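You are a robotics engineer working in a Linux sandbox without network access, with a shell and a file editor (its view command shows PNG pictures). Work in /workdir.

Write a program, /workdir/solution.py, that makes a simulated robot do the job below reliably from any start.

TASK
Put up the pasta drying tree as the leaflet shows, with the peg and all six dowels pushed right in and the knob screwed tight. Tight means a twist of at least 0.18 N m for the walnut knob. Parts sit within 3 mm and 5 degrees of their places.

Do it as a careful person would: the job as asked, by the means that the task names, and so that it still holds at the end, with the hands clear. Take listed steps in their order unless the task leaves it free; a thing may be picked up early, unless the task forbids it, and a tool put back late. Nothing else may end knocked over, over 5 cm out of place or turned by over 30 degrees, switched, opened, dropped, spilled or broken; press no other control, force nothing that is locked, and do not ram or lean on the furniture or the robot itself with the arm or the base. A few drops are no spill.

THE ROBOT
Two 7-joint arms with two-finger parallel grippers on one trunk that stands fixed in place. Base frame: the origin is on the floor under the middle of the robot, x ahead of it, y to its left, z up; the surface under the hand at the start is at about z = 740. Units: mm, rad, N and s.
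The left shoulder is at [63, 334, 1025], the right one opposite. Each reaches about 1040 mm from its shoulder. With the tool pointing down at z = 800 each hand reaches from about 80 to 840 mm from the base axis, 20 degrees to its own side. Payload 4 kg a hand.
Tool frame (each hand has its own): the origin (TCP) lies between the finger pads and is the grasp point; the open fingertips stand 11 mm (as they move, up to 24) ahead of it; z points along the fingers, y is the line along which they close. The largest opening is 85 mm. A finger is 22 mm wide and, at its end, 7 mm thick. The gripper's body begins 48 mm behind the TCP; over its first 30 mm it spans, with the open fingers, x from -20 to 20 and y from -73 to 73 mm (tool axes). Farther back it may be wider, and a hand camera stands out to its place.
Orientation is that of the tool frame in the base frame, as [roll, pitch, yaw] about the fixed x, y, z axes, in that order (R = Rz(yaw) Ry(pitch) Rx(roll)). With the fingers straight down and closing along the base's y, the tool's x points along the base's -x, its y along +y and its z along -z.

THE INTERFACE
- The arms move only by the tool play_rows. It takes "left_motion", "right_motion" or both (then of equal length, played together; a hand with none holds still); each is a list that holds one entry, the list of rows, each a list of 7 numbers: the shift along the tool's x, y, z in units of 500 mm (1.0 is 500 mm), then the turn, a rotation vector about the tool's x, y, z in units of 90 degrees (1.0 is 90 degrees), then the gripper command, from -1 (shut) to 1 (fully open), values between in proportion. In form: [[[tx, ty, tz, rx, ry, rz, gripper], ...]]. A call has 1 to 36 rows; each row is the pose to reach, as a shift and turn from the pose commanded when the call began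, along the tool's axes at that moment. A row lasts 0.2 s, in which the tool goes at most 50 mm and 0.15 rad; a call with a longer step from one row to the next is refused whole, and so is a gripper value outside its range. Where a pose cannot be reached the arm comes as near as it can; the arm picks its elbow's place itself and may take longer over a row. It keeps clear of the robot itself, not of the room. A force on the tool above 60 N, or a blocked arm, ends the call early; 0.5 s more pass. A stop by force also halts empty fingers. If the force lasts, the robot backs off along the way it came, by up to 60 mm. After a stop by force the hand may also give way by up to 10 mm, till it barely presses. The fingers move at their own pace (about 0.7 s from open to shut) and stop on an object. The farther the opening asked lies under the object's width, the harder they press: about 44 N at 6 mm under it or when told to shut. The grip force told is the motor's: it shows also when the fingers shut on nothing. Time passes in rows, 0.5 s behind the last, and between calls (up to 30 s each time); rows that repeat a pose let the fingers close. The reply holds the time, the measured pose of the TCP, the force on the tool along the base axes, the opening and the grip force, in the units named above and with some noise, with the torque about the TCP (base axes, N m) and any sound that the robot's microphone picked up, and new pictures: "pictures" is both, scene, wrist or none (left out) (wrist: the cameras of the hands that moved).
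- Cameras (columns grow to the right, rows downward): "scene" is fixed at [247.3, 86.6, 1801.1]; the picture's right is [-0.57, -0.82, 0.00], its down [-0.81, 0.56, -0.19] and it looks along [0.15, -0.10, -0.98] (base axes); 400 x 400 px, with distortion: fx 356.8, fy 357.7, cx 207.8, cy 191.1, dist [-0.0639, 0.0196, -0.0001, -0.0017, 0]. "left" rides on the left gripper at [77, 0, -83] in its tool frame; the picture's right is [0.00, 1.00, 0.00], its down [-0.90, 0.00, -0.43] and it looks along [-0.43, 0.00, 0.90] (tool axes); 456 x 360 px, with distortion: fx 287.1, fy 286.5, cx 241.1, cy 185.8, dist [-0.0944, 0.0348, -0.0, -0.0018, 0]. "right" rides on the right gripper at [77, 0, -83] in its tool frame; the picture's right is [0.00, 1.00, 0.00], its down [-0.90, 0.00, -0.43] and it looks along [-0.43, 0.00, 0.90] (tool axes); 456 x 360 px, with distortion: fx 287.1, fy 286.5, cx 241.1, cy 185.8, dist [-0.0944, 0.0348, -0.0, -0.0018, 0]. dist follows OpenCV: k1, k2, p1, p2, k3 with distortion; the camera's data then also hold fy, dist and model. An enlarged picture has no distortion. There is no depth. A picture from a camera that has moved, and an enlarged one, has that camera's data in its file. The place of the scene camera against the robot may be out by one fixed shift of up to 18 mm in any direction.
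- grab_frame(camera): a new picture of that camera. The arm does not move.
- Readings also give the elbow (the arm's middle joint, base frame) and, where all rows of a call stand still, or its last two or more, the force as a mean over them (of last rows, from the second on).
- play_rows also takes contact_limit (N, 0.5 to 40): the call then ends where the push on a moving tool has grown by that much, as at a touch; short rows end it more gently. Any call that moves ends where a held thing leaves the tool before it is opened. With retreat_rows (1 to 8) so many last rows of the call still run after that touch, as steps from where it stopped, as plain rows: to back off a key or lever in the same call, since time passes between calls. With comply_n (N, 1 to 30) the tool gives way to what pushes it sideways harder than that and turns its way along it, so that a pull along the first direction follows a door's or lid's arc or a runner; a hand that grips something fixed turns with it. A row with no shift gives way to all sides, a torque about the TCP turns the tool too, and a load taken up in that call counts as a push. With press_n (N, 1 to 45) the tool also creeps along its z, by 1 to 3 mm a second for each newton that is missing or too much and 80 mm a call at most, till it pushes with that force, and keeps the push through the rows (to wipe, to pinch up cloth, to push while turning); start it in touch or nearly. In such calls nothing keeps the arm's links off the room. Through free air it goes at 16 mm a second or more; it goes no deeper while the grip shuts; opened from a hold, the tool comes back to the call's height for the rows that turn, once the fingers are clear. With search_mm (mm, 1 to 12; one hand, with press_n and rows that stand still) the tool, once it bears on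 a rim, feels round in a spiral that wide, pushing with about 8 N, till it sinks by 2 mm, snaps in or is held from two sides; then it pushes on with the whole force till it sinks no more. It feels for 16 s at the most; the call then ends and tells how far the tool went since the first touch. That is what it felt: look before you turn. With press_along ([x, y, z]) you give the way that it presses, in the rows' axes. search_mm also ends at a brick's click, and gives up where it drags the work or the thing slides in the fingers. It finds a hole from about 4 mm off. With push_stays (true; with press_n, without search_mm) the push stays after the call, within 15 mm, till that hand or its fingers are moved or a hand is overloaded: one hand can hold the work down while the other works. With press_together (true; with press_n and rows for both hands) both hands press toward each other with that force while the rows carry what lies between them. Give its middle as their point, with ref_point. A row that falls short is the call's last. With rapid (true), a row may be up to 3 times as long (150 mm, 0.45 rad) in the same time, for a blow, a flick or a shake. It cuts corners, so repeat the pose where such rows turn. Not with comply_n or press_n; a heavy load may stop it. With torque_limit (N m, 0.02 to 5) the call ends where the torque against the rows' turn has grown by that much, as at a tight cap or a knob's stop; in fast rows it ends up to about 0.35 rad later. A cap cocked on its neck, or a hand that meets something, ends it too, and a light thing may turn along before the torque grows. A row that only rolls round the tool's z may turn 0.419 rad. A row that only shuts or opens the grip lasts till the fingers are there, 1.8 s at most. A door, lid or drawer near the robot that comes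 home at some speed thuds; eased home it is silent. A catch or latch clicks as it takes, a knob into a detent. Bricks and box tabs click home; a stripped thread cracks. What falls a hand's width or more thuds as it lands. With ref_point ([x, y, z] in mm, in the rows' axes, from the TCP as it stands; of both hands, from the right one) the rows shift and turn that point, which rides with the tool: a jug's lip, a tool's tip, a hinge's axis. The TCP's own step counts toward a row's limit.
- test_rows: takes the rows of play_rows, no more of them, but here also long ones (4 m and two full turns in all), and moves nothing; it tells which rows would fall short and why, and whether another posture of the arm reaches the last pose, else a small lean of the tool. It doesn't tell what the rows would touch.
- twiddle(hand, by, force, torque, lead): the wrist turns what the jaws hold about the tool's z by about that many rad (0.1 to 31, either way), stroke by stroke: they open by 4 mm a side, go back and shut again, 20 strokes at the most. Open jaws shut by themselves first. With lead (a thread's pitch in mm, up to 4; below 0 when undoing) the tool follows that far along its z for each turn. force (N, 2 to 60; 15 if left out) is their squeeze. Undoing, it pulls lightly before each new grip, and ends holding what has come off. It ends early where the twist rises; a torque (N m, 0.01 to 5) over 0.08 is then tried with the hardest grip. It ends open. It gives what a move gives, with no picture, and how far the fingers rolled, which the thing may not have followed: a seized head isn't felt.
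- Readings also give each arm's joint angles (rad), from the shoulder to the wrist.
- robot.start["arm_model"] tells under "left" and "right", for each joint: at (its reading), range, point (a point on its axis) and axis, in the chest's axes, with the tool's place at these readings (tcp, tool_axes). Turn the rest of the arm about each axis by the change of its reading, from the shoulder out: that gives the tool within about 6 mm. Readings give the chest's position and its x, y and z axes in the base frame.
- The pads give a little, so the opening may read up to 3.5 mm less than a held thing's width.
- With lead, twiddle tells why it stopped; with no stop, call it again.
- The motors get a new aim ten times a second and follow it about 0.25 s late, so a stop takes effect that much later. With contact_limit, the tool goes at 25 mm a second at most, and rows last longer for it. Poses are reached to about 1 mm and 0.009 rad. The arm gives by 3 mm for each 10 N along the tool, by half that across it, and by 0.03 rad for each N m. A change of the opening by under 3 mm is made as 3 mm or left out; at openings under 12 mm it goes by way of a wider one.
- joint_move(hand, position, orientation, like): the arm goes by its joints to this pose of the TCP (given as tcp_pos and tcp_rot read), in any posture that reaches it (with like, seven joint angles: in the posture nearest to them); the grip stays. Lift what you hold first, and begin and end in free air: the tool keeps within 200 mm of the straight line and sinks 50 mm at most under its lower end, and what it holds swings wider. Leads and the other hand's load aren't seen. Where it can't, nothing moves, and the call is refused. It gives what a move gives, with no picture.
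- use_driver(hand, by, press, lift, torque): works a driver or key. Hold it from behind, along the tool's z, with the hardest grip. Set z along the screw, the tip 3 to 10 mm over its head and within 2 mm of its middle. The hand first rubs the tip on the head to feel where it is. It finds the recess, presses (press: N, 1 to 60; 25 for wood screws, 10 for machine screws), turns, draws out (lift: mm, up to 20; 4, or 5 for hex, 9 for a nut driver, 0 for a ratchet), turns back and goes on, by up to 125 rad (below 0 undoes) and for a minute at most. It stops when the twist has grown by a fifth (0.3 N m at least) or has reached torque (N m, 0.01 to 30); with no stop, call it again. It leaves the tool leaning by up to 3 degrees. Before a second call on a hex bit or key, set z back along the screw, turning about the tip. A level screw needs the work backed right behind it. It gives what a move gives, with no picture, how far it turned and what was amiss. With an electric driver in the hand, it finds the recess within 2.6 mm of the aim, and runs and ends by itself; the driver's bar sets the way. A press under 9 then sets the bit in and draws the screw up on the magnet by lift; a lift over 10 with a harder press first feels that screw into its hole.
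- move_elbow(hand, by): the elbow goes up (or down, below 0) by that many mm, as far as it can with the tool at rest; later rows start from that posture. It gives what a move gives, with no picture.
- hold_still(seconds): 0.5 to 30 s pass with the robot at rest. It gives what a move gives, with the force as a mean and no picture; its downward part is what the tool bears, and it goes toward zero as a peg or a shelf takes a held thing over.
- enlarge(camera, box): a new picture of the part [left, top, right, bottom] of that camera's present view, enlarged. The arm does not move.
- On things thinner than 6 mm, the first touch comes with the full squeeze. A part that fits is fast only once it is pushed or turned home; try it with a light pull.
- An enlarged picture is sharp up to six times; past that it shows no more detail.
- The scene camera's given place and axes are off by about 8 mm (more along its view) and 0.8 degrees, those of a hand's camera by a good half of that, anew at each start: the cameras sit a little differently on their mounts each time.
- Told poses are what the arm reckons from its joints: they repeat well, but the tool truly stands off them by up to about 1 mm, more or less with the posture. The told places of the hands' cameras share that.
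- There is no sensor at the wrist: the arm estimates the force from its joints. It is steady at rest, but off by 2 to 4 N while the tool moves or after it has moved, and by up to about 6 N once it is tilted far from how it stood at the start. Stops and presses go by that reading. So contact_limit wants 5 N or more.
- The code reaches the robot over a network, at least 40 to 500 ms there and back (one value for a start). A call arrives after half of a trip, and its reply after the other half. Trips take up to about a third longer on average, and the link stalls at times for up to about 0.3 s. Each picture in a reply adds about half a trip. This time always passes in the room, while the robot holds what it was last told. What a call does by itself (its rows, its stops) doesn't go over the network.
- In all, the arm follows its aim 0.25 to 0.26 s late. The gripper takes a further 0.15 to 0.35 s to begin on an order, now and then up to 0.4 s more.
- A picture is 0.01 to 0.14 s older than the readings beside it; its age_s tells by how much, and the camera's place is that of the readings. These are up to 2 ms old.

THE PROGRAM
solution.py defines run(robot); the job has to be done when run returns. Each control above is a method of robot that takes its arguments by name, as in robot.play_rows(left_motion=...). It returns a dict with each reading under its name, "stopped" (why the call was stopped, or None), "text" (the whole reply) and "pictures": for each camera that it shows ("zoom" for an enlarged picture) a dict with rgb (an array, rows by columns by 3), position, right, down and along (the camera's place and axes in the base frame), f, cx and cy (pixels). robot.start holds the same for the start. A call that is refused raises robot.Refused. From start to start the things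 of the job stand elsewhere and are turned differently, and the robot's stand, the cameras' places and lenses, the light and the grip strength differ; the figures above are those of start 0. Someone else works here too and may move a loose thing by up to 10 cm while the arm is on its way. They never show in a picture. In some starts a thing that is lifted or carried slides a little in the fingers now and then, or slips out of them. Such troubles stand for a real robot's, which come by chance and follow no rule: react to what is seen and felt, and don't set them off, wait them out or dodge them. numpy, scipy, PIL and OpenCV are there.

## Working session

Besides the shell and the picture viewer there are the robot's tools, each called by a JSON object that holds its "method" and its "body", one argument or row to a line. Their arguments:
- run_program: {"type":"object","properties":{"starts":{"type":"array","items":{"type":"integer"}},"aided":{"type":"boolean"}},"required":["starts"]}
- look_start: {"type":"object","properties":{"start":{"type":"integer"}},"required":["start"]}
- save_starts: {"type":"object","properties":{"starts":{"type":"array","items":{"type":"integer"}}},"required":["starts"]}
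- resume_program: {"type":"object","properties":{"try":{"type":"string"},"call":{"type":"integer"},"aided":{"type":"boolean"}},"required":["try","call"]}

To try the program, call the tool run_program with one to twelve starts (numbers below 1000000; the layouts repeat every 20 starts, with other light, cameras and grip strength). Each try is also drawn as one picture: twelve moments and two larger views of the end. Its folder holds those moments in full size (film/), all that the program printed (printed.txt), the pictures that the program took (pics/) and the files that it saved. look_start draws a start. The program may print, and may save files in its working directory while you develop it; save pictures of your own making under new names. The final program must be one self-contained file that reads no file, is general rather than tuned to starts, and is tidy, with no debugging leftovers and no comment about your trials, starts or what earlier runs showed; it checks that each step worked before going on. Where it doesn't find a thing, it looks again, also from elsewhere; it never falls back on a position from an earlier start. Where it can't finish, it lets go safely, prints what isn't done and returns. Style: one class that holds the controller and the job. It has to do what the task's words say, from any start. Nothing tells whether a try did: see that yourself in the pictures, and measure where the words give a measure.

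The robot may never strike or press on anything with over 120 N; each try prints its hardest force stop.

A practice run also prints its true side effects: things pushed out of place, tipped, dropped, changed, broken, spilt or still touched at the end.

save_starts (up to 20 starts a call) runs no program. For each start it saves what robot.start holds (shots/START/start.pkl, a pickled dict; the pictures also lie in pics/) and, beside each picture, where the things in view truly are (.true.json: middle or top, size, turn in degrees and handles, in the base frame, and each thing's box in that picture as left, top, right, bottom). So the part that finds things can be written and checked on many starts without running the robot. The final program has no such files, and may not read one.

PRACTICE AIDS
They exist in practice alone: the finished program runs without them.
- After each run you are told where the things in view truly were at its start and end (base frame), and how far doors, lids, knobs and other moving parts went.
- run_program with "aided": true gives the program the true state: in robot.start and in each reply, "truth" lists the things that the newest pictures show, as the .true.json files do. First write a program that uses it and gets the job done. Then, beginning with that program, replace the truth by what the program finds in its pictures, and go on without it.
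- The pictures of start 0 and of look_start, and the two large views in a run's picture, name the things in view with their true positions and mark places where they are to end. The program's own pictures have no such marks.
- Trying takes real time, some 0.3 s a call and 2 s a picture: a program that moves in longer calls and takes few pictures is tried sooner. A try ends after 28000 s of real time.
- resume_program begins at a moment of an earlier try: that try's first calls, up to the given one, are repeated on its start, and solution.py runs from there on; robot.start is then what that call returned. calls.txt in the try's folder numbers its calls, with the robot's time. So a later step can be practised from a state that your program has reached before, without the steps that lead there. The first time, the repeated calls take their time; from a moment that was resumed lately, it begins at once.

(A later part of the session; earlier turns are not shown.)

```bash
cd /workdir && sed -n 830,1216p src/b_job.py
```

```text
        self.glide(hand, self.inserted(joint, home + 2), step=3, contact_limit=forces[0] + 4)
        for force in (*forces, forces[-1]):
            self.press(joint, force)
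            self.watch(joint, 50)
            gone = (self.tool(hand)[:3, 3] - mouth) @ way
            depth = min(self.depth(joint), gone + 10)
            if depth > home - 0.8 or min(depth, gone) < 6:
                break
        if force > 6:
            self.press(joint, 6)
        if depth < least:
            raise RuntimeError(f"the {joint.name} does not go in")
        self.joined(joint)
        self.let_go(hand)

    def joined(self, joint):
        self.load[joint.hand] = None
        self.where[joint.name] = self.hole(joint) @ shift(z=kind(joint.name).depth) @ inv(kind(joint.name).lead)
        self.tree.append(joint.name)

    def squeeze(self, force, shifts):
        """Presses the hands towards each other while each shifts by so much; tells where they then are."""
        motions = {}
        for hand, way in zip(SIDE, shifts):
            row = np.r_[self.tool(hand)[:3, :3].T @ way, 0, 0, 0]
            motions.update(self.motion(hand, np.outer([0.4, 0.8, 1, 1, 1, 1], row)))
        stopped = self.order("play_rows", **motions, press_n=force, press_together=True, ref_point=[0, 0, 0])
        if stopped and LOST_TOUCH not in stopped:
            raise RuntimeError(f"the hands were stopped: {stopped}")
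        return np.array([self.tool(hand)[:3, 3] for hand in SIDE])

    def squeeze_in(self, joint, depth, force, limit):
        """Presses a dowel, now so deep, into the braced head; tells whether it was felt to come home under
        a force greater than any that it has had before. Loaded arms give sideways, which would jam it, so the
        hands are steered back onto their lines; friction keeps the right one at its height."""
        way, home = self.hole(joint)[:3, 2], kind(joint.name).depth
        places = origins = np.array([self.tool(hand)[:3, 3] for hand in SIDE])
        start, mended = (places[0] - places[1]) @ way - depth, np.zeros((2, 3))
        for _ in range(16):
            mend = np.clip((origins - places) @ (np.eye(3) - np.outer(way, way)), -2, 2) * [[1, 1, 1], [1, 1, 0]]
            places, mended = self.squeeze(force, mend), mended + mend
            last, depth = depth, (places[0] - places[1]) @ way - start - 0.04 * (force - 7)
            joint.force = max(force, joint.force) if depth - last > 0.7 else joint.force
            felt = depth > home - 1 and force > joint.force + 3
            if felt or depth > home + 6 or force == limit and depth - last < 0.5:
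                break
            if depth - last < 2.5 or depth > home - 1:
                force = min(force + 4, limit)
        joint.force = max(force, joint.force)
        self.squeeze(1, -mended)
        return felt

    def dowel_depth(self, joint):
        """Measures how deep a dowel sits, from where its outer end and the head are in one picture."""
        view = self.look("left", np.vstack([extent(self.body(name)) for name in (joint.name, "head")]))
        self.refit_tree("head", view, [2.5, 2.5, 0.7, 0.006, 0.006, 0.025], self.middle("head"))
        starts = [self.hole(joint) @ shift(z=depth - 75) for depth in np.arange(20, 4, -1.5)]
        score = self.refit(joint.name, view, [0.15, 0.15, 1.5, 0.025, 0.025, 0.001], self.hole(joint), starts)
        return self.depth(joint) if score > SURE_FIT and self.coloured(joint.name, view) else None

    def dowel_end(self, joint):
        """Measures a dowel from both sides, which shows how far it droops; tells where its outer end is."""
        above, views = self.tool("left"), []
        for aside in (-45, 45):
            self.glide("left", above @ shift(y=aside))
            views.append(self.look("left", extent(self.body(joint.name))))
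        if not self.refit(joint.name, views[1], [0.7, 0.7, 3, 0.04, 0.04, 0.001], self.hole(joint), earlier=views[:1]):
            raise RuntimeError(f"the {joint.name} is not where it was")
        return moved(self.where[joint.name], [0, 0, -75])

    def push_by_end(self, joint):
        """Pushes a dowel that sits in its hole further in, with the edge of the shut fingers against its end.
        They lean, since the wrist is too weak for a hard push across the hand, and lift the end into line."""
        end, hole = self.dowel_end(joint), self.hole(joint)
        way, sag = hole[:3, 2], hole[2, 3] - end[2]
        touches = {tilt: prod(end + 0.7 * UP, bearing(-way), -tilt, 0) for tilt in (45, 35, 25, 12)}
        back = frame(-15 * way)
        touch = touches[min(touches, key=lambda t: self.burden("left", [back @ touches[t]], 0, self.tree) - t / 6)]
        self.set_fingers("left", 0)
        self.travel("left", back @ touch)
        self.way_out["left"] = back @ touch
        if self.glide("left", frame(11 * way) @ touch, step=2, contact_limit=6):
            span = gap(self.tool("left"), self.tool("right"))[0]
            if all(norm(np.subtract(*self.squeeze(7, [lift * UP, 0 * UP]))) > span - 4 for lift in (0, sag)):
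                joint.felt = self.squeeze_in(joint, self.depth(joint), 21, HARD_PUSH)
        self.glide("left", back @ self.tool("left"))
        del self.way_out["left"]

    # ------------------------------------------------------------ the steps

    def set_foot(self):
        """Sets the foot where both hands can work on it, with its cross hole towards the right hand.
        Loose parts that lie in the way are laid aside first."""
        here = self.where["foot"]
        spots = np.vstack([here[:2, 3], TREE_SPOT + np.mgrid[-45:106:15, -90:91:15].reshape(2, -1).T])
        clear = {name: cdist(spots, moved(pose, kind(name).skin)[:, :2]).min(1) - 80
                 for name, pose in self.where.items() if name != "foot"}
        behind = self.backdrop.query(np.c_[spots, np.full(len(spots), TABLE + 229)])[0]
        away = norm(spots - TREE_SPOT, axis=1)
        cost = np.maximum(away - 50, 0) + 0.2 * norm(spots - here[:2, 3], axis=1) + 3 * np.maximum(210 - behind, 0)
        for name, room in clear.items():
            cost += np.clip(90 - 2 * room, 0, 60 if name in STACK else 500) + 30 * (room < 15)
        if "rest" in self.where:
            cost += np.maximum(300 - norm(spots - self.middle("rest")[:2], axis=1), 0)
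        best = (cost - 15 * (np.arange(len(spots)) == 0)).argmin()
        ends = [shift(*spots[best], TABLE) @ turn("z", PEG_HEADING) @ half for half in HALVES]
        for name in STACK:
            if name in clear and clear[name][best] < 15:
                self.relay("right", name, kind(name).grips, [moved(ends[0], kind("foot").skin * [1.3, 1.3, 1])])
        if not any(gap(here, end)[0] < 20 and gap(here, end)[1] < 15 for end in ends):
            self.carry("right", "foot", ends, kind("foot").grips)

    def fit_post(self):
        self.lay_ready("right", "post")
        self.push_in(self.bring("right", "post", 10), (6, 12, 18), 38.5)

    def hold_post(self, side):
        """Grips the post low down with the left hand, from about this side."""
        holds = [grip(frame(self.middle("foot") + 79 * UP), side + a, -70, 22, 13).pose for a in (-30, 30)]
        hold = min(holds, key=lambda p: self.burden("left", [p, p @ shift(z=-60)], 40, self.tree))
        self.set_fingers("left", 46)
        self.travel("left", hold @ shift(z=-60))
        hold = inv(self.where["foot"]) @ hold
        view = self.look("left", extent(self.body("foot")))
        self.refit_tree("foot", view, [2, 2, 0.7, 0.004, 0.004, 0.04], self.middle("foot"))
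        self.hold_tree("left", self.where["foot"] @ hold, 22)

    def peg_depth(self, joint):
        """Measures from the side how deep the peg sits."""
        hole = self.hole(joint)
        poses = [self.viewpoint("right", hole[:3, 3], bearing(hole[:3, 2]) + side, tilt, 240)
                 for side in (-90, -65, -45, 65, 90) for tilt in (5, 20)]
        self.travel("right", min(poses, key=lambda pose: self.burden("right", [pose], self.opening("right"))))
        view = self.look("right", moved(hole, list(product((-35, 35), (-35, 35), (-45, 50)))))
        self.refit_tree("foot", view, [2, 2, 0.7, 0.004, 0.004, 0.03], hole[:3, 3])
        starts = [hole @ shift(z=-out) for out in range(0, 30, 5)]
        if not self.refit("peg", view, [0.3, 0.3, 2.5, 0.02, 0.02, 0.02], hole, starts):
            raise RuntimeError("the peg is not to be seen in the foot")
        return self.depth(joint)

    def nudge_peg(self, joint):
        """Pushes the peg by its end with the shut fingers, harder each time."""
        way = self.hole(joint)[:3, 2]
        touch = prod(moved(self.where["peg"], [0, 0, -22]), bearing(way), 30, 0)
        joint.force, clear = min(joint.force + 12, 36), frame(20 * UP - 20 * way) @ touch
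        self.set_fingers("right", 0)
        self.travel("right", clear)
        self.way_out["right"] = clear
        self.glide("right", frame(-8 * way) @ touch)
        self.glide("right", frame((60 - self.depth(joint)) * way) @ touch, step=2, contact_limit=joint.force)
        self.glide("right", self.way_out.pop("right"))
        self.set_fingers("right", 50)

    def fit_peg(self):
        """Pushes the peg in with the right hand while the left holds the post."""
        if not self.pending:
            self.lay_ready("right", "peg")
        joint = self.pending or self.bring("right", "peg", 8)
        self.hold_post(bearing(self.hole(joint)[:3, 2]))
        if self.pending:
            self.nudge_peg(joint)
        else:
            self.push_in(joint, (11, 16, 22), 12)
        self.pending = joint
        self.let_go("left")
        self.park("left")
        if self.peg_depth(joint) < kind("peg").depth - 1.2:
            raise RuntimeError("the peg is not right in")
        self.pending = None

    def fit_head(self):
        self.lay_ready("right", "head")
        self.push_in(self.bring("right", "head", 20, 38), (6, 12, 18), 24)

    def fit_knob(self):
        """Sets the knob on the stud and screws it down till the twist has risen well past the one asked."""
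        if self.pending:
            self.hold_from_above("knob", kind("knob").grips[0])
        else:
            self.lay_ready("right", "knob")
            joint = self.bring("right", "knob", 10, 20)
            self.line_up(joint)
            self.glide("right", self.inserted(joint, 12), step=2, contact_limit=6)
            if self.depth(joint) < 2:
                raise RuntimeError("the knob does not go on the stud")
            self.press(joint, 2)
            self.joined(joint)
            self.pending = joint
        for _ in range(5):
            if "torque asked" in self.order("twiddle", hand="right", by=12, force=15, torque=KNOB_TWIST, lead=1.0):
                break
        else:
            raise RuntimeError("the knob does not come tight")
        self.let_go("right")
        view = self.look("right", extent(self.body("knob") + self.body("head")))
        self.refit_tree("head", view, [2, 2, 0.7, 0.006, 0.006, 0.06], self.middle("head"))
        if not self.refit("knob", view, [0.5, 0.5, 2, 0.01, 0.01, 0.001], frame(self.middle("knob"))):
            raise RuntimeError("the knob is not to be seen on the head")
        if self.depth(self.pending) < kind("knob").depth - 2.5:
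            raise RuntimeError("the knob has stuck before it is down")
        self.pending = None

    def hold_from_above(self, name, hold, heading=180):
        """Has a look at the head, and grips it or the knob with the right hand, from near this heading."""
        pose = min((sixth @ hold.pose for sixth in SIXTHS),
                   key=lambda pose: abs(wrapped(bearing(-(self.where[name] @ pose)[:3, 0]) - heading)))
        self.view_head(shift(z=45) @ self.where[name] @ pose)
        self.hold_tree("right", self.where[name] @ pose, hold.width)

    def view_head(self, pose):
        if self.asked["right"] < 75:
            self.set_fingers("right", 85)
        self.travel("right", pose)
        view = self.look("right", extent(self.body("head")))
        self.refit_tree("head", view, [3, 3, 0.7, 0.004, 0.004, 0.06], self.middle("head"))

    def turn_tree(self, face, side=DOWEL_SIDE):
        """Turns the tree by its head till a hole looks towards a side.
        The turn goes a little too far and back, which centres the post in its socket."""
        for _ in range(5):
            if abs(self.askew(face, side)) < 8:
                return
            self.hold_from_above("head", ABOVE_DOWELS, 180 - np.clip(self.askew(face, side), -70, 70) / 2)
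            before, width = self.tool("right"), self.opening("right")
            roll = -np.radians(np.clip(self.askew(face, side), -70, 70))
            beyond = roll + 0.045 * np.sign(roll)
            rolls = [*np.linspace(0, beyond, int(abs(roll) / 0.1) + 2)[1:], beyond, beyond, roll, roll]
            self.play("right", np.outer(rolls, [0, 0, 0, 0, 0, 1]))
            if abs(self.opening("right") - width) > 2:
                raise RuntimeError("the head has slipped in the fingers")
            self.move_tree(self.tool("right") @ inv(before))
            self.let_go("right")
        raise RuntimeError("the tree does not turn")

    def brace(self, face):
        """Sets the right hand's fingertips behind the head, on either side of the opposite hole."""
        def behind(distance):
            far = self.where["head"] @ face @ shift(z=58 + distance)
            return prod(far[:3, 3], bearing(far[:3, 2]), -45, 15)

        self.view_head(shift(z=55) @ behind(4))
        self.set_fingers("right", 15)
        self.way_out["right"] = behind(4) @ shift(z=-60)
        self.glide("right", shift(z=28) @ behind(4))
        self.glide("right", behind(0.7), step=3, contact_limit=6)
        if gap(self.tool("right"), behind(0.7))[0] > 3:
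            raise RuntimeError("the right hand does not come down behind the head")

    def movable(self, name):
        return any(self.grip_options(hand, name, self.where[name], kind(name).spare) for hand in SIDE)

    def next_dowel(self):
        """Of the loose dowels that can be gripped, one that the tree will overhang, or else the uppermost."""
        def rank(name):
            distance = norm((self.middle(name) - self.middle("foot"))[:2])
            return distance > 200, distance - 30 * self.middle(name)[2]

        loose = [name for name in DOWELS if name not in self.tree]
        known = sorted((name for name in loose if name in self.where), key=rank)
        ready = (name for name in known if self.lies_ready("left", name, kind(name).grips)
                 or not rank(name)[0] and self.movable(name))
        return next(ready, None) or next(filter(self.movable, known), (known or loose)[0])

    def clear_dowel(self, name, face):
        """Makes sure that a dowel lies ready. If it is out of reach under the tree, the empty hole is turned
        over it meanwhile."""
        if name in self.where and not self.movable(name):
            self.turn_tree(face, bearing(self.middle(name) - self.middle("foot")))
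            self.park("right")
            self.relay("left", name, kind(name).grips, [self.middle("foot") + 170 * np.array(
                [turn("z", angle)[:3, 0] for angle in range(0, 360, 20)])])
            self.turn_tree(face)
        self.lay_ready("left", name)

    def start_dowel(self, name):
        """Takes a dowel and pushes it in as hard as the grip allows."""
        joint = self.bring("left", name, 8)
        self.line_up(joint)
        self.glide("left", self.inserted(joint, 20), step=2, contact_limit=6)
        self.squeeze(7, np.zeros((2, 3)))
        if self.depth(joint) < 4.5:
            self.press(joint, 8, search_mm=5)
        depth = self.depth(joint)
        if depth < 4.5:
            raise RuntimeError(f"the {joint.name} does not go into its hole")
        self.joined(joint)
        self.pending = joint
        joint.felt = self.squeeze_in(joint, depth, 14, 0.6 * self.reading["left_gripper_force"])
        self.let_go("left")

    def finish_dowel(self):
        """Pushes the last dowel by its end till it is seen to be home."""
        joint, pushes, misses = self.pending, 0, 0
        while True:
            viewpoint = self.hole(joint) @ shift(z=-60) @ kind("dowel").grips[0].pose @ shift(z=-50 - 50 * misses)
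            if gap(self.tool("left"), viewpoint)[0] > 25:
                self.travel("left", viewpoint)
            depth = self.dowel_depth(joint)
            if depth is None and misses:
                self.tree.remove(joint.name)
                self.pending = None
                raise RuntimeError(f"the {joint.name} is not to be seen in the head")
            if depth is None:
                misses += 1
            elif depth > kind("dowel").depth - (1.4 if joint.force == HARD_PUSH else 0.8 if joint.felt else 0.2):
                self.pending = None
                return self.glide("left", frame(40 * UP - 90 * self.hole(joint)[:3, 2]) @ self.tool("left"))
            elif pushes == 3:
                raise RuntimeError(f"the {joint.name} does not go right in")
            else:
                self.push_by_end(joint)
                self.set_fingers("left", 26)
                pushes += 1

    def fit_dowel(self):
        """Pushes a dowel in with the left hand while the right backs the head."""
        face = self.face()
        self.turn_tree(face)
        if self.pending:
            self.brace(face)
        else:
            name = self.next_dowel()
            self.clear_dowel(name, face)
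            self.brace(face)
            self.start_dowel(name)
        self.finish_dowel()
        self.let_go("right")

    def fit_foot(self):
        self.calibrate("right")
        self.set_foot()
        self.park("right")
        self.calibrate("left")
        self.search("left", ["rest", *DOWELS])
        self.park("left")
        if abs(wrapped(bearing(self.where["foot"][:3, 0]) - PEG_HEADING, 180)) > 25:
            raise RuntimeError("the foot's cross hole does not look towards the right hand")
        self.tree.append("foot")

    def remaining(self):
        unfinished = [self.pending.name] if self.pending else []
        return unfinished + [name for name in STACK + DOWELS if name not in self.tree]

    def take_stock(self):
        """Frees the hands and looks for everything anew."""
        self.free_hands()
        if len(self.tree) > 1:
            self.find_tree()
        else:
            self.tree = []
        self.survey()

    def next_step(self):
        getattr(self, "fit_" + family(self.remaining()[0]))()

    def lower_loads(self):
        """Lowers what the hands still hold till it touches, and lets go."""
        for hand in SIDE:
            if self.load[hand]:
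                self.glide(hand, shift(z=TABLE - self.tool(hand)[2, 3]) @ self.tool(hand), step=5, contact_limit=6)
                self.let_go(hand)

    def succeeds(self, step):
        try:
            step()
        except Exception as mishap:
            print(f"Mishap: {mishap}.")
            return False
        return True

    def work(self):
        """Does one step after another, and takes stock before the first and after each mishap."""
        mishaps, in_a_row = 0, 0
        while self.remaining() and mishaps < 15 and in_a_row < 5:
            informed = self.where and not in_a_row or self.succeeds(self.take_stock)
            if informed and self.succeeds(self.next_step):
                in_a_row = 0
            else:
                self.upset.update(map(family, self.remaining()[:1]))
                mishaps, in_a_row = mishaps + 1, in_a_row + 1
        if not any(self.succeeds(self.free_hands) for _ in range(3)):
            self.succeeds(self.lower_loads)
        print(f"Not done: {', '.join(self.remaining())}." if self.remaining() else "The tree is up.")


def run(robot):
    DryingTree(robot).work()
```

```bash
cd /workdir && cat pe.py && python3 pe.py 'runs/04*' 2>&1 | tail -50; ls runs | tail -30
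```

```text
import re,sys,glob
for f in sorted(glob.glob(sys.argv[1]+'/log.txt')):
    L=[l.strip() for l in open(f)]
    for i,t in enumerate(L):
        if t.startswith('> push_by_end'):
            k=next((k for k in range(i,len(L)) if L[k].startswith('fit') and 'dowel' in L[k]),None)
            m=re.search(r'at \[ *([-\d.]+) +([-\d.]+) +([-\d.]+)',L[k]); z=float(m.group(3))
            if 'False' in L[k]: continue
            s=[]
            for t2 in L[k+1:k+60]:
                if t2.startswith('fit'): break
                if "'contact_limit': 6" in t2: s.append('T' if 'TOUCH' in t2 else 'miss'); s.append(re.search(r'([\d.]+)\] F',t2).group(1))
                if t2.startswith('squeeze '): m=re.search(r'squeeze (\d+) .* L \[.*?([\d.]+) *\] R \[.*?([\d.]+) *\] FL',t2); s.append(m.group(1)+':'+m.group(2)[1:]+('' if float(m.group(3))>977.5 else 'R!'))
            print(f.split('/')[1][9:],L[k].split()[1],z,' '.join(s))
48 #327 968.0 T 980.4 7:84.2 21:82.1 25:84.5 29:83.9 29:84.5 33:84. 37:84.1 41:84.2 45:83.3R! 45:83.4R! 1:84.4
48 #465 968.2 T 981.4 7:84.4 21:83.1 25:84.8 25:84.3 29:83.6 33:83.6 1:84.4
48 #542 969.1 T 983.2 7:83.5 21:82.3 25:83.1 1:83.5
48 #615 967.6 T 980.1 7:84. 21:83. 25:83.4 1:84.
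49 #261 968.0 T 981.6 7:83.8
49 #277 960.8 T 967.2 7:84.1
49 #293 960.1 T 964.4 7:84.1
49 #372 964.2 T 974.1 7:83.9 21:82.9 25:84.6 25:83.6 29:83.4 1:84.
49 #393 969.1 T 984.4 7:84.4 21:83.9 25:83.9 29:84.9 33:84.3 37:79.2
49 #464 967.8 T 981.4 7:83.8 21:83. 25:84. 29:83.8 33:83.6 1:83.6
49 #639 967.7 T 980.7 7:83.6 21:83.4 25:83.4 25:83.4 29:83.6 1:83.8
49 #711 967.8 T 980.7 7:83.8 21:83.2 25:83.5 29:84.5 33:83.2 1:84.
50 #338 967.3 T 980.2 7:83.7 21:83. 25:83.5 25:83.3 29:82.9 1:84.5
50 #562 967.2 T 979.6 7:83.9 21:82.5 25:83.1 29:83.7 29:84.4 33:83.4 1:84.4
50 #638 966.4 T 977.2 7:82.9 21:82.4 25:82. 25:82.9 29:82.9 29:82.7 33:82.4 1:83.8
51 #280 965.2 T 975.1 7:83.8 21:82.5 25:83. 29:84. 33:82.8 37:83.5 1:83.3
52 #316 969.1 T 983.5 7:84.2
52 #384 969.0 T 982.2 7:83.2 21:82. 21:83.1 25:82.4 1:84.1
52 #458 968.0 T 980.5 7:83.4 21:82.3 21:83.5 21:82.7 25:82.9 1:83.9
52 #533 968.0 T 980.8 7:84.2 21:83.3 21:84.2 21:83.7 25:83.5 29:84. 1:84.9
52 #654 968.3 T 981.7 7:83.9 21:82.9 25:83.5 25:83.7 29:83.2 1:84.7
53 #248 968.1 T 982.6 7:83.5 21:83.3 25:83.4 29:83.8 33:83.5 37:83.3R! 41:79.6
53 #384 966.8 T 980.1 7:83.5 21:83.6 25:82.8 25:83.9 25:83.3 29:84. 1:83.7
53 #458 967.6 T 981.0 7:83.2 21:82.8 25:83.5 29:83.3 29:82.8 29:83.4 33:83. 1:84.1
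53 #587 968.3 T 982.2 7:83.4 21:83.4 25:83.1 25:83.3 25:83.8 29:83. 33:83.8 1:83.9
53 #663 969.0 T 984.0 7:83.9 21:83.8 25:83.3 1:84.1
48 #251 968.7 T 979.1 7:78.7 7:79.4 21:79.6 25:79.5 1:79.9
48 #322 969.6 T 979.8 7:79.7 7:79.7 21:79.4 25:79.1 29:79.4 29:79.4 33:80.3 1:80.3
48 #396 967.9 T 977.0 7:76.6 7:79.8 21:79.3 21:79.5 25:79.9 1:80.
48 #469 968.9 T 979.1 7:78.9 7:79.7 21:79.5 25:79.6 25:80.1 29:79.2 33:79.3 1:80.2
48 #540 967.6 T 975.6 7:76.4 7:79.5 21:79.9 21:79.2 21:79.6 25:78.7 1:79.5
48 #611 969.5 T 979.5 7:79.2 7:79.2 21:79. 21:79.3 21:79.3 25:79.2 1:79.8
49 #256 968.3 T 978.3 7:77.6 7:79.9 21:79.5 25:79.5 25:80.7 29:79.9 1:79.3
49 #327 966.5 T 974.2 7:74. 7:79.2 21:78.8 25:79.4 1:80.2
49 #394 967.7 T 976.9 7:76.1 7:79.1 21:79.3 21:79.1 25:79. 1:79.2
49 #463 968.4 T 977.7 7:77.4 7:79.1 21:79.5 25:78.7 25:79.2 29:79.3 1:79.8
49 #533 967.9 T 977.1 7:76.7 7:78.9 21:78.8 25:78.9 25:79.6 29:78.8 33:78.7 1:79.3
49 #604 968.3 T 977.5 7:77.3 7:79.2 21:79. 21:79.1 21:79.6 25:79.2 1:79.2
52 #299 969.1 T 978.6 7:79. 7:79.5 21:78.4 25:79.3 1:80.
52 #369 966.2 T 972.5 7:72.4 7:79.4 21:77.9 21:79.7 25:78.8 1:79.2
52 #443 966.6 T 973.9 7:73.2 7:79.1 21:78.4 21:79.3 21:78.7 25:79.3 29:78.5 1:79.9
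52 #520 968.8 T 978.0 7:78.3 7:80.1 21:78.8 21:80.3 21:79.5 21:80.4 25:79.6 29:79.5 1:80.2
52 #592 968.7 T 978.2 7:77.7 7:79.5 21:79. 25:78.9 1:79.8
52 #662 967.7 T 976.8 7:76.2 7:78.9 21:78.4 25:79.4 25:78.6 29:78.9 1:79.3
53 #249 968.7 T 978.4 7:78.9 7:79.6 21:79.2 25:79.4 1:79.5
53 #319 966.8 T 975.5 7:75.4 7:79.9 21:79.3 25:80. 25:79.6 29:80.7 33:79.5 1:79.9
53 #391 968.2 T 977.2 7:77.2 7:79.6 21:78.9 25:80.2 29:79.5 29:79.3 33:79.5 1:79.6
53 #462 967.2 T 975.3 7:75. 7:78.7 21:79. 25:79.2 1:79.1
53 #531 968.7 T 977.9 7:78. 7:78.8 21:79.3 25:78.3 25:79.1 25:78.5 29:78.6 33:79. 1:79.4
53 #604 968.5 T 978.6 7:78.5 7:79.5 21:78.9 21:79.8 25:79.9 1:79.7
039_start42
039_start43
040_start33
040_start35
040_start44
040_start45
040_start46
040_start47
040_start48
040_start49
040_start50
040_start51
040_start52
040_start53
041_start48
041_start49
041_start52
041_start53
042_start54
042_start55
042_start56
042_start57
042_start58
042_start59
042_start60
042_start61
042_start62
042_start63
042_start64
042_start65
```

```bash
cd /workdir && sed -n 1,260p src/a_geom.py
```

```text
"""Puts up the pasta drying tree: post, peg, head, knob and six dowels, in the leaflet's order.

Poses are 4 x 4 matrices in the base frame; lengths are in mm. Parts are found by colour and then
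measured by fitting the edges of their models to enlarged pictures of the hand cameras.
"""
from itertools import islice, product
from types import SimpleNamespace as Record

import cv2
import numpy as np
from scipy.optimize import least_squares
from scipy.spatial import cKDTree
from scipy.spatial.distance import cdist
from scipy.spatial.transform import Rotation

# ---------------------------------------------------------------- poses

EYE = np.eye(4)
UP = np.array([0.0, 0.0, 1.0])
COMPASS = np.array([[1, 0, 0], [0, 1, 0], [-1, 0, 0], [0, -1, 0]])
norm = np.linalg.norm
inv = np.linalg.inv


def rotation(vector):
    return cv2.Rodrigues(np.asarray(vector, float))[0]


def rotvec(matrix):
    return Rotation.from_matrix(matrix[:3, :3]).as_rotvec()


def frame(origin=(0, 0, 0), axes=EYE):
    pose = np.eye(4)
    pose[:3, :3], pose[:3, 3] = axes[:3, :3], origin
    return pose


def shift(x=0.0, y=0.0, z=0.0):
    return frame((x, y, z))


def turn(axis, degrees):
    return frame(axes=rotation(np.eye(3)["xyz".index(axis)] * np.radians(degrees)))


def twist(six):
    return frame(six[:3], rotation(six[3:6]))


def moved(pose, points):
    return np.asarray(points, float) @ pose[:3, :3].T + pose[:3, 3]


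def facing(heading, tilt=0.0):
    """Tool axes: fingers down, leaning towards the heading by tilt, with the camera behind them."""
    return turn("z", heading) @ turn("y", 180 - tilt)


def bearing(vector):
    return np.degrees(np.arctan2(vector[1], vector[0]))


def wrapped(degrees, period=360):
    return (degrees + period / 2) % period - period / 2


def gap(a, b):
    """Distance (mm) and angle (degrees) between two poses."""
    return norm(a[:3, 3] - b[:3, 3]), np.degrees(norm(rotvec(inv(a) @ b)))


def between(a, b, share):
    return frame(a[:3, 3] + share * (b[:3, 3] - a[:3, 3]), a[:3, :3] @ rotation(share * rotvec(inv(a) @ b)))


# ---------------------------------------------------------------- shapes


def solid(sides, profile, at=EYE, hole=False, rings=None):
    """A prism (or, with no sides, a turned body) along z. The profile lists (z, radius to the surface);
    rings are the profile's corners that show as sharp edges."""
    z, r = np.array(profile, float).T
    return Record(sides=sides, z=z, r=r, at=at, back=inv(at), hole=hole,
                  rings=range(len(z)) if rings is None else rings)


def block(low, high, at=EYE):
    low, high = np.array(low, float), np.array(high, float)
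    return solid(4, [(-1, 1), (1, 1)], at @ frame((low + high) / 2, np.diag((high - low) / 2)))


def placed(shape, pose):
    return [solid(s.sides, np.c_[s.z, s.r], pose @ s.at, s.hole, s.rings) for s in shape]


ACROSS = turn("y", 90)
FOOT = [solid(0, [(0, 80), (23.9, 80), (25.8, 78.1)], rings=[1]),
        solid(0, [(25.8, 27), (27.2, 27)], rings=[]),
        solid(6, [(25.8, 15.5), (66, 15.5)], rings=[1]),
        solid(6, [(26, 11.25), (64, 11.25), (66, 13.25), (67, 13.25)], hole=True, rings=[1, 2]),
        solid(4, [(-17, 4.8), (-15.5, 4.8), (-14, 3.4), (14, 3.4), (15.5, 4.8), (17, 4.8)],
              shift(z=47) @ ACROSS, hole=True, rings=[1, 4])]
POST = [solid(6, [(0, 9.5), (1.5, 11), (189.4, 11), (190, 10.4)]),
        solid(6, [(190, 7), (214, 7), (215.5, 5.5)]),
        solid(0, [(215.5, 2.8), (228, 2.8)], rings=[]),
        solid(4, [(-12, 4.5), (-11, 4.5), (-10.2, 3.7), (10.2, 3.7), (11, 4.5), (12, 4.5)],
              shift(z=21) @ ACROSS, hole=True, rings=[1, 2, 3, 4])]
PEG = [solid(4, [(-22, 6.8), (-20.8, 8), (-0.5, 8), (0, 7.5)], rings=[0, 1, 2]),
       solid(4, [(0, 3.25), (38.7, 3.25), (40, 1.95)], rings=[1, 2])]
HEAD = [solid(6, [(0, 27.8), (1.2, 29), (24.8, 29), (26, 27.8)]),
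        solid(6, [(-1, 8.75), (0, 8.75), (1.5, 7.25), (24.5, 7.25), (26, 8.75), (27, 8.75)],
              hole=True, rings=[1, 2, 3, 4])]
HEAD += [solid(0, [(11, 5.1), (27.8, 5.1), (29, 6.35), (30, 6.35)], shift(z=13) @ turn("z", 60 * k) @ ACROSS,
               hole=True, rings=[1, 2]) for k in range(6)]
KNOB = [solid(0, [(0, 11.6), (4, 11.6), (8.9, 14.95), (23, 14.95), (26.5, 13.6), (29, 10.2)], rings=[0]),
        solid(0, [(-1, 3), (0, 3), (12, 3)], hole=True, rings=[1])]
DOWEL = [solid(0, [(-75, 4), (-74, 5), (74, 5), (75, 4)], rings=[])]
REST = [block((-56, -105, 0), (56, 105, 4))] + [block((x, -105, 4), (x + 12, 105, 21)) for x in (-56, 44)]


def within(body, points, skin):
    local = moved(body.back, points)
    if body.sides:
        angle = np.arange(body.sides // 2) * 2 * np.pi / body.sides
        radius = np.abs(local[..., :2] @ np.array([np.cos(angle), np.sin(angle)])).max(-1)
    else:
        radius = np.hypot(local[..., 0], local[..., 1])
    z = local[..., 2]
    return (z > body.z[0] + skin) & (z < body.z[-1] - skin) & (radius < np.interp(z, body.z, body.r) - skin)


def inside(shape, points):
    found = np.any([within(s, points, 0.06) for s in shape if not s.hole], 0)
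    for body in shape:
        if body.hole and found.any():
            found[found] = ~within(body, points[found], -0.02)
    return found


def corners(body, count=96):
    """The body's rings of corners, as an array (rings, corners, 3)."""
    n = body.sides or count
    angle = (np.arange(n) + 0.5) * 2 * np.pi / n
    ring = np.c_[np.cos(angle), np.sin(angle), 0 * angle] / np.cos(np.pi / n) ** (1 if body.sides else 0.5)
    return moved(body.at, ring * body.r[:, None, None] + UP * body.z[:, None, None])


def extent(shape):
    return np.vstack([corners(s, 16).reshape(-1, 3) for s in shape if not s.hole])


def spaced(starts, ends, step):
    """Evenly spaced points on a set of segments, with their directions."""
    length = norm(ends - starts, axis=1)
    total = np.cumsum(length)
    along = np.arange(step / 2, total[-1], step)
    k = np.searchsorted(total, along)
    direction = (ends - starts)[k] / length[k, None]
    return ends[k] - direction * (total[k] - along)[:, None], direction


def outline(shape, camera, step):
    """Points and directions on all edges of a placed shape that the camera could see."""
    starts, ends = [], []
    for body in shape:
        rings = corners(body)
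        loops = [rings[k] for k in body.rings]
        if body.sides and not body.hole:
            starts.append(rings[:-1].reshape(-1, 3))
            ends.append(rings[1:].reshape(-1, 3))
        elif not body.hole:
            points = rings.reshape(-1, 3)
            local = moved(inv(camera), points)
            flat = 1000 * local[:, :2] / np.maximum(local[:, 2:], 5)
            loops.append(points[cv2.convexHull(flat.astype(np.float32), returnPoints=False)[:, 0]])
        starts += loops
        ends += [np.roll(loop, 1, 0) for loop in loops]
    return spaced(np.vstack(starts), np.vstack(ends), step)


def surface(shape, step=7.0):
    """A cloud of points on the outside of a placed shape."""
    cloud = []
    for body in shape:
        if not body.hole:
            rings = corners(body, 48)
            rings = np.concatenate([0 * rings[:1] + rings[0].mean(0), rings, 0 * rings[:1] + rings[-1].mean(0)])
            for a, b in zip(rings[:-1], rings[1:]):
                for share in np.linspace(0, 1, int(norm(b - a, axis=1).max() / step) + 2):
                    loop = a + share * (b - a)
                    cloud.append(spaced(loop, np.roll(loop, 1, 0), step)[0])
    return np.vstack(cloud)


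# ---------------------------------------------------------------- the robot's own shape

SIDE = {"left": 1, "right": -1}
JOINT_SIGNS = {"left": np.array([-1, 1, 1, 1, 1, 1, 1]), "right": np.array([1, 1, -1, 1, -1, 1, -1])}
JOINT_RANGE = np.array([3.054, 2.199, 3.054, 2.53, 3.054, 2.042, 3.054])
UPPER_ARM, FOREARM, HAND = 420.8, 314.3, 309.5


def shoulder(hand):
    return np.array([60.0, 335.0 * SIDE[hand], 1025.0])


def forward(hand, joints):
    """The tool's pose, the elbow and the wrist at these joint angles."""
    angle, axes, points = joints * JOINT_SIGNS[hand], np.eye(3), [shoulder(hand)]
    for k, length in enumerate((UPPER_ARM, FOREARM, HAND)):
        axes = axes @ rotation((0, 0, angle[2 * k])) @ rotation((0, angle[2 * k + 1], 0))
        points.append(points[-1] + length * axes[:, 2])
    return frame(points[3], axes @ rotation((0, 0, angle[6] + np.pi))), points[1], points[2]


def inverse(hand, pose, swivel):
    """The joint angles that give a tool pose with the elbow swung outwards by swivel degrees, with the wrist
    bent either way, and the elbow's place."""
    span = pose[:3, 3] - HAND * pose[:3, 2] - shoulder(hand)
    reach = norm(span)
    if not 250 < reach < UPPER_ARM + FOREARM - 4:
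        return []
    line = span / reach
    along = (UPPER_ARM ** 2 - FOREARM ** 2 + reach ** 2) / (2 * reach)
    rise = rotation(-line * SIDE[hand] * np.radians(swivel)) @ (UP - line * line[2])
    elbow = along * line + np.sqrt(UPPER_ARM ** 2 - along ** 2) * rise / norm(rise)
    angles, axes = [], np.eye(3)
    for link in (elbow, span - elbow, pose[:3, 2]):
        x, y, z = axes.T @ link
        angles += [np.arctan2(y, x), np.arctan2(np.hypot(x, y), z)]
        axes = axes @ rotation((0, 0, angles[-2])) @ rotation((0, angles[-1], 0))
    joints = np.r_[angles, np.radians(bearing(-axes.T @ pose[:3, 0]))] * JOINT_SIGNS[hand]
    flipped = wrapped(joints * [1, 1, 1, 1, 1, -1, 1] + [0, 0, 0, 0, np.pi, 0, np.pi], 2 * np.pi)
    return [(option, shoulder(hand) + elbow) for option in (joints, flipped)]


def stages(hand, start, goal, swing=180):
    """Splits a move of the joints into stages, in each of which the tool keeps near a straight line and within
    swing degrees of an even turn."""
    track = [forward(hand, joints)[0] for joints in np.linspace(start, goal, 15)]
    off = np.max([gap(pose, between(track[0], track[-1], k / 14)) for k, pose in enumerate(track)], 0)
    if off[0] < 170 and off[1] <= swing:
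        return [goal]
    return stages(hand, start, (start + goal) / 2, swing) + stages(hand, (start + goal) / 2, goal, swing)


def fingertip(opening):
    """How far the fingertips stand ahead of the TCP."""
    return np.sqrt(57.15 ** 2 - (opening / 2 - 5.1) ** 2) - 32.0


def fingers(opening):
    """Blocks round the fingers and their links, in the tool frame."""
    y, tip = opening / 2, fingertip(opening)
    lean = np.degrees(np.arcsin((y - 5.1) / 57.15))
    one = [block((-11.8, y, tip - 39), (11.8, y + 8.5, tip + 0.8)),
           block((-14.5, y + 2, tip - 56), (14.5, y + 15, tip - 16)),
           block((-14.5, y + 8, tip - 62), (14.5, y + 34, tip - 40)),
           block((-20.5, -7, -60), (20.5, 7, 7), shift(0, y + 7.6, tip - 44) @ turn("x", -lean)),
```

```bash
cd /workdir && cat build.py ed.py src/debug.py; cat e13.py; cat dryall.sh
```

```text
import sys,glob,base64
parts=['src/a_geom.py','src/b_job.py']
if 'final' not in sys.argv: parts.append('src/debug.py')
parts+= [a for a in sys.argv[1:] if a.endswith('.py')]
src='\n\n'.join(open(p).read() for p in parts)
for a in sys.argv[1:]:
    if a.endswith('.pkl'): src+='\nimport base64\nSTATE=base64.b64decode(%r)\n'%base64.b64encode(open(a,'rb').read())
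open('solution.py','w').write(src)
exec(compile(src,'solution.py','exec'),{'__name__':'x'})
print('built',parts)
class Ed:
    def __init__(s,f): s.f=f; s.s=open(f).read()
    def sub(s,start,end,new):
        a=s.s.index(start); b=s.s.index(end,a) if end else len(s.s)
        s.s=s.s[:a]+new+s.s[b:]; s.w()
    def rep(s,a,b):
        assert s.s.count(a)==1,(s.s.count(a),a)
        s.s=s.s.replace(a,b); s.w()
    def w(s): open(s.f,'w').write(s.s)
J=Ed('src/b_job.py'); G=Ed('src/a_geom.py'); D=Ed('src/debug.py')
# ---- development only
import pickle, traceback, time as _time
np.set_printoptions(precision=2, suppress=True, linewidth=200)
_D = Record(calls=0, depth=0, looks=0, views=[])
PEG_CHECK = False
LIMIT = [1500, 9]
_D.mishaps = []
_print = print
def print(*a, **k):
    if a and str(a[0]).startswith('Mishap'): _D.mishaps.append(a[0]); a = (a[0], '#%d' % _D.calls)
    _print(*a, **k, flush=True)
def _short(x):
    if isinstance(x, np.ndarray) and x.shape == (4, 4): return str(x[:3, 3].round(1))
    if isinstance(x, (list, np.ndarray, Record)): return '..'
    return str(x)
def _wrap(name):
    f = getattr(DryingTree, name)
    def g(self, *a, **k):
        print('  ' * _D.depth + '> %s(%s) #%d' % (name, ', '.join(map(_short, a)), _D.calls)); _D.depth += 1
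        try: return f(self, *a, **k)
        except RuntimeError as e:
            print('  ' * _D.depth + '!! ' + str(e)); raise
        finally: _D.depth -= 1
    setattr(DryingTree, name, g)
for _n in 'study survey calibrate set_foot pick put_down search bring carry line_up push_in hold_tree let_go travel free_hands find_tree relay turn_tree brace start_dowel finish_dowel take_stock squeeze_in push_by_end dowel_end peg_depth nudge_peg hold_post'.split() + [n for n in dir(DryingTree) if n.startswith('fit_')]:
    if hasattr(DryingTree, _n): _wrap(_n)
_order = DryingTree.order
def _o(self, control, **a):
    h = a.get('hand') or ('left' if 'left_motion' in a else 'right' if 'right_motion' in a else None)
    if _D.calls > LIMIT[0] or len(_D.mishaps) > LIMIT[1]: raise KeyboardInterrupt('dev limit')
    _D.calls += 1
    try: return _order(self, control, **a)
    except self.robot.Refused as e:
        _D.calls -= 1; print('!! refused', e); raise
    finally:
        r = self.reading
        if h and (control != 'joint_move' or r['stopped'] or abs(self.joints(h) - a['like']).max() > 0.2):
            opt = {k: np.round(np.array(v, float), 2).tolist() for k, v in a.items() if not k.endswith('motion') and k not in ('press_along', 'position', 'orientation', 'hand')}
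            if 'like' in a: opt['got'] = self.joints(h).round(2).tolist()
            extra = [x.replace('the force on the tool changed by as much as was asked; the commanded pose now lies on the row\'s line, as far along as the tool got', 'TOUCH') for x in r['text'].split('\n') if x and not x.startswith(('left', 'right', 'chest', 't:'))]
            print('  ' * _D.depth + '#%d %s %s %s F%s T%s op %.1f/%.0f' % (_D.calls, h[0], control[:4], r[h + '_tcp_pos'], r[h + '_wrist_force'], r[h + '_wrist_torque'], r[h + '_opening'], r[h + '_gripper_force']), opt or '', *extra)
DryingTree.order = _o
_look = DryingTree.look
def _l(self, hand, points=None):
    v = _look(self, hand, points); _D.calls += 1; v.n = _D.calls; v.canvas = cv2.resize(v.smooth[..., ::-1].clip(0, 255).astype(np.uint8), None, fx=2, fy=2, interpolation=cv2.INTER_CUBIC)
    return v
DryingTree.look = _l
def _draw(self, name, v, ok, others=()):
    for u in seen_edges(v, self.body(name), others)[1]:
        cv2.circle(v.canvas, tuple(((u * 2 + .5) * 16).astype(int)), 18, (0, 255, 0) if ok else (0, 0, 255), -1, cv2.LINE_AA, 4)
    cv2.imwrite('o%03d.jpg' % v.n, v.canvas)
_fit = fit
def fit(*a, **k):
    r = _fit(*a, **k); _D.scores.append((r.support, r.score)); return r
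_D.scores = []
_refit = DryingTree.refit
def _r(self, name, view, *a, **k):
    _D.scores = []; old = self.where[name]; ok = _refit(self, name, view, *a, **k); new = self.where[name]
    ref = kind(name).lead if name not in self.tree else frame(kind(name).middle)
    d = (new @ ref)[:3, 3] - (old @ ref)[:3, 3]
    print('  ' * _D.depth + 'fit #%d %s %s score %.2f at %s moved %s rot %s' % (view.n, name, bool(ok), max(_D.scores)[1], self.middle(name).round(1), d.round(1), np.degrees(rotvec(new @ inv(old))).round(1)))
    _draw(self, name, view, ok, self.surroundings(name, view)); return ok
DryingTree.refit = _r
_mf = DryingTree.measure_foot
def _m(self, view, *a):
    _D.scores = []; ok = _mf(self, view, *a); print('  ' * _D.depth + 'foot #%d' % view.n, ok, round(max(_D.scores[1:])[1], 2), self.where['foot'][:3, 3], round(bearing(self.where['foot'][:3, 0]), 1)); _draw(self, 'foot', view, ok); return ok
DryingTree.measure_foot = _m
_st = DryingTree.settle
def _t(self, name, views, blob):
    r = _st(self, name, views, blob); print('  ' * _D.depth + 'settled #%d %s score %.2f at %s axis %s' % (views[0].n, name, r.score, moved(r.pose, kind(name).middle).round(1), r.pose[:3, 2]))
    old = self.where[name]; self.where[name] = r.pose
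    for v in views: _draw(self, name, v, r.score > GOOD_FIT)
    self.where[name] = old; return r
DryingTree.settle = _t
_np = DryingTree.note_parts
def _p(self, view, names):
    s = _np(self, view, names); print('  ' * _D.depth + 'seen #%d' % view.n, {n: self.middle(n).round().tolist() for n in sorted(s)}); return s
DryingTree.note_parts = _p
_cal = DryingTree.calibrate
def _c(self, hand):
    old = self.mount[hand]; _cal(self, hand); e = inv(old) @ self.mount[hand]
    print('  mount', e[:3, 3], np.degrees(rotvec(e)), 'foot', self.where['foot'][:3, 3], round(bearing(self.where['foot'][:3, 0]), 1))
DryingTree.calibrate = _c
_depth = DryingTree.depth
def _d(self, joint):
    d = _depth(self, joint)
    if (_D.calls, d) != getattr(_D, 'last', None): print('  ' * _D.depth + 'depth %s %.1f' % (joint.name, d))
    _D.last = _D.calls, d; return d
DryingTree.depth = _d
_sq = DryingTree.squeeze
def _s(self, force, shifts):
    r = _sq(self, force, shifts); print('  ' * _D.depth + 'squeeze %.0f span %.1f L %s R %s FL %s FR %s' % (force, norm((self.tool('right') - self.tool('left'))[:2, 3]), r[0], r[1], self.force('left'), self.force('right'))); return r
DryingTree.squeeze = _s
_succ = DryingTree.succeeds
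def _su(self, step):
    def traced():
        try: step()
        except Exception as e:
            if not isinstance(e, RuntimeError): print('Error', repr(e), [(x.name, x.lineno) for x in traceback.extract_tb(e.__traceback__) if x.name != 'g'][-5:])
            raise
    return _succ(self, traced)
DryingTree.succeeds = _su
def _save(self, tag):
    pickle.dump(({k: v for k, v in self.__dict__.items() if k not in ('robot', 'surveys')}, _D.calls), open('state_%03d_%s.pkl' % (_D.calls, tag), 'wb'))
def _stepwrap(name):
    f = getattr(DryingTree, name)
    def g(self, *a, **k):
        _save(self, name); return f(self, *a, **k)
    setattr(DryingTree, name, g)
for _n in dir(DryingTree):
    if _n.startswith(('fit_', 'set_foot')): _stepwrap(_n)
def run(robot):
    import sys, io, contextlib
    if 'STATE' in globals():
        job = DryingTree.__new__(DryingTree); d, _D.calls = pickle.loads(STATE); job.__dict__.update(d); job.robot = robot
        job.backdrop = job.backdrop if isinstance(job.backdrop, cKDTree) else cKDTree(job.backdrop); job.way_out = getattr(job, 'way_out', {}); job.pending = getattr(job, 'pending', None); job.doubts = getattr(job, 'doubts', {}); job.upset = getattr(job, 'upset', set()); job.balks = getattr(job, 'balks', [])
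    else: job = DryingTree(robot)
    with open('log.txt', 'w') as f, contextlib.redirect_stdout(f):
        try: experiment(job) if 'experiment' in globals() else job.work()
        except (Exception, KeyboardInterrupt) as e: print('Error', repr(e), [(x.name, x.lineno) for x in traceback.extract_tb(e.__traceback__) if x.name != 'g'][-5:])
        _save(job, 'end')
        if PEG_CHECK and 'peg' in job.tree:
            try:
                m = min((h @ shift(-15.5, 0, 47) @ ACROSS for h in HALVES), key=lambda m: gap(job.where['foot'] @ m, job.where['peg'])[1])
                print('Error? no: final peg depth %.1f' % job.peg_depth(Record(name='peg', host='foot', mouth=m))); job.park('right')
            except Exception as e: print('Error in peg check', repr(e))
    L = open('log.txt').read().split('\n')
    print('calls', _D.calls, 't', job.reading['t'], 'tree', job.tree); print('\n'.join(list(dict.fromkeys(x.strip() for x in L if 'Mishap' in x or 'Error' in x or 'Not done' in x))[:8]))
def _truth(job, tag):
    t = job.robot.grab_frame(camera="scene")["truth"]; _D.calls += 1
    t = t["things"] if isinstance(t, dict) else t
    g = {x["name"].split()[-1]: x for x in t}
    print('TRUTH', tag, 't %.0f' % job.reading['t'], *['%s %s %s' % (n, g[n]['centre'], g[n]['yaw']) for n in ('foot', 'post', 'peg', 'head', 'knob') if n in g])
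def _after(name):
    f = getattr(DryingTree, name)
    def g(self, *a, **k):
        r = f(self, *a, **k); _truth(self, name); return r
    setattr(DryingTree, name, g)
for _n in ('fit_peg', 'fit_head', 'fit_knob', 'fit_dowel'): _after(_n)
def experiment(job):
    job.work()
    _truth(job, 'end')
    job.hold_from_above("knob", kind("knob").grips[0])
    for sign, count in ((1, 10), (-1, 24)):
        for k in range(count):
            job.play("right", np.outer([1, 1, 1], [0, 0, 0, 0, 0, 0.02 * sign]))
            print('ROLL', sign, round(bearing(job.tool("right")[:3, 0]), 2), job.reading["right_wrist_torque"][2])
        _truth(job, 'rolled')
    job.let_go("right")
export OMP_NUM_THREADS=1 OPENBLAS_NUM_THREADS=1
python3 dry.py $1 $(seq $2 2 $3) > d_a.txt 2>&1 &
python3 dry.py $1 $(seq $(($2+1)) 2 $3) > d_b.txt 2>&1; wait; cat d_a.txt d_b.txt | sort -n | sed 's/The tree is up./OK/; s/, dowel [0-9]//g' | cut -c1-260
```

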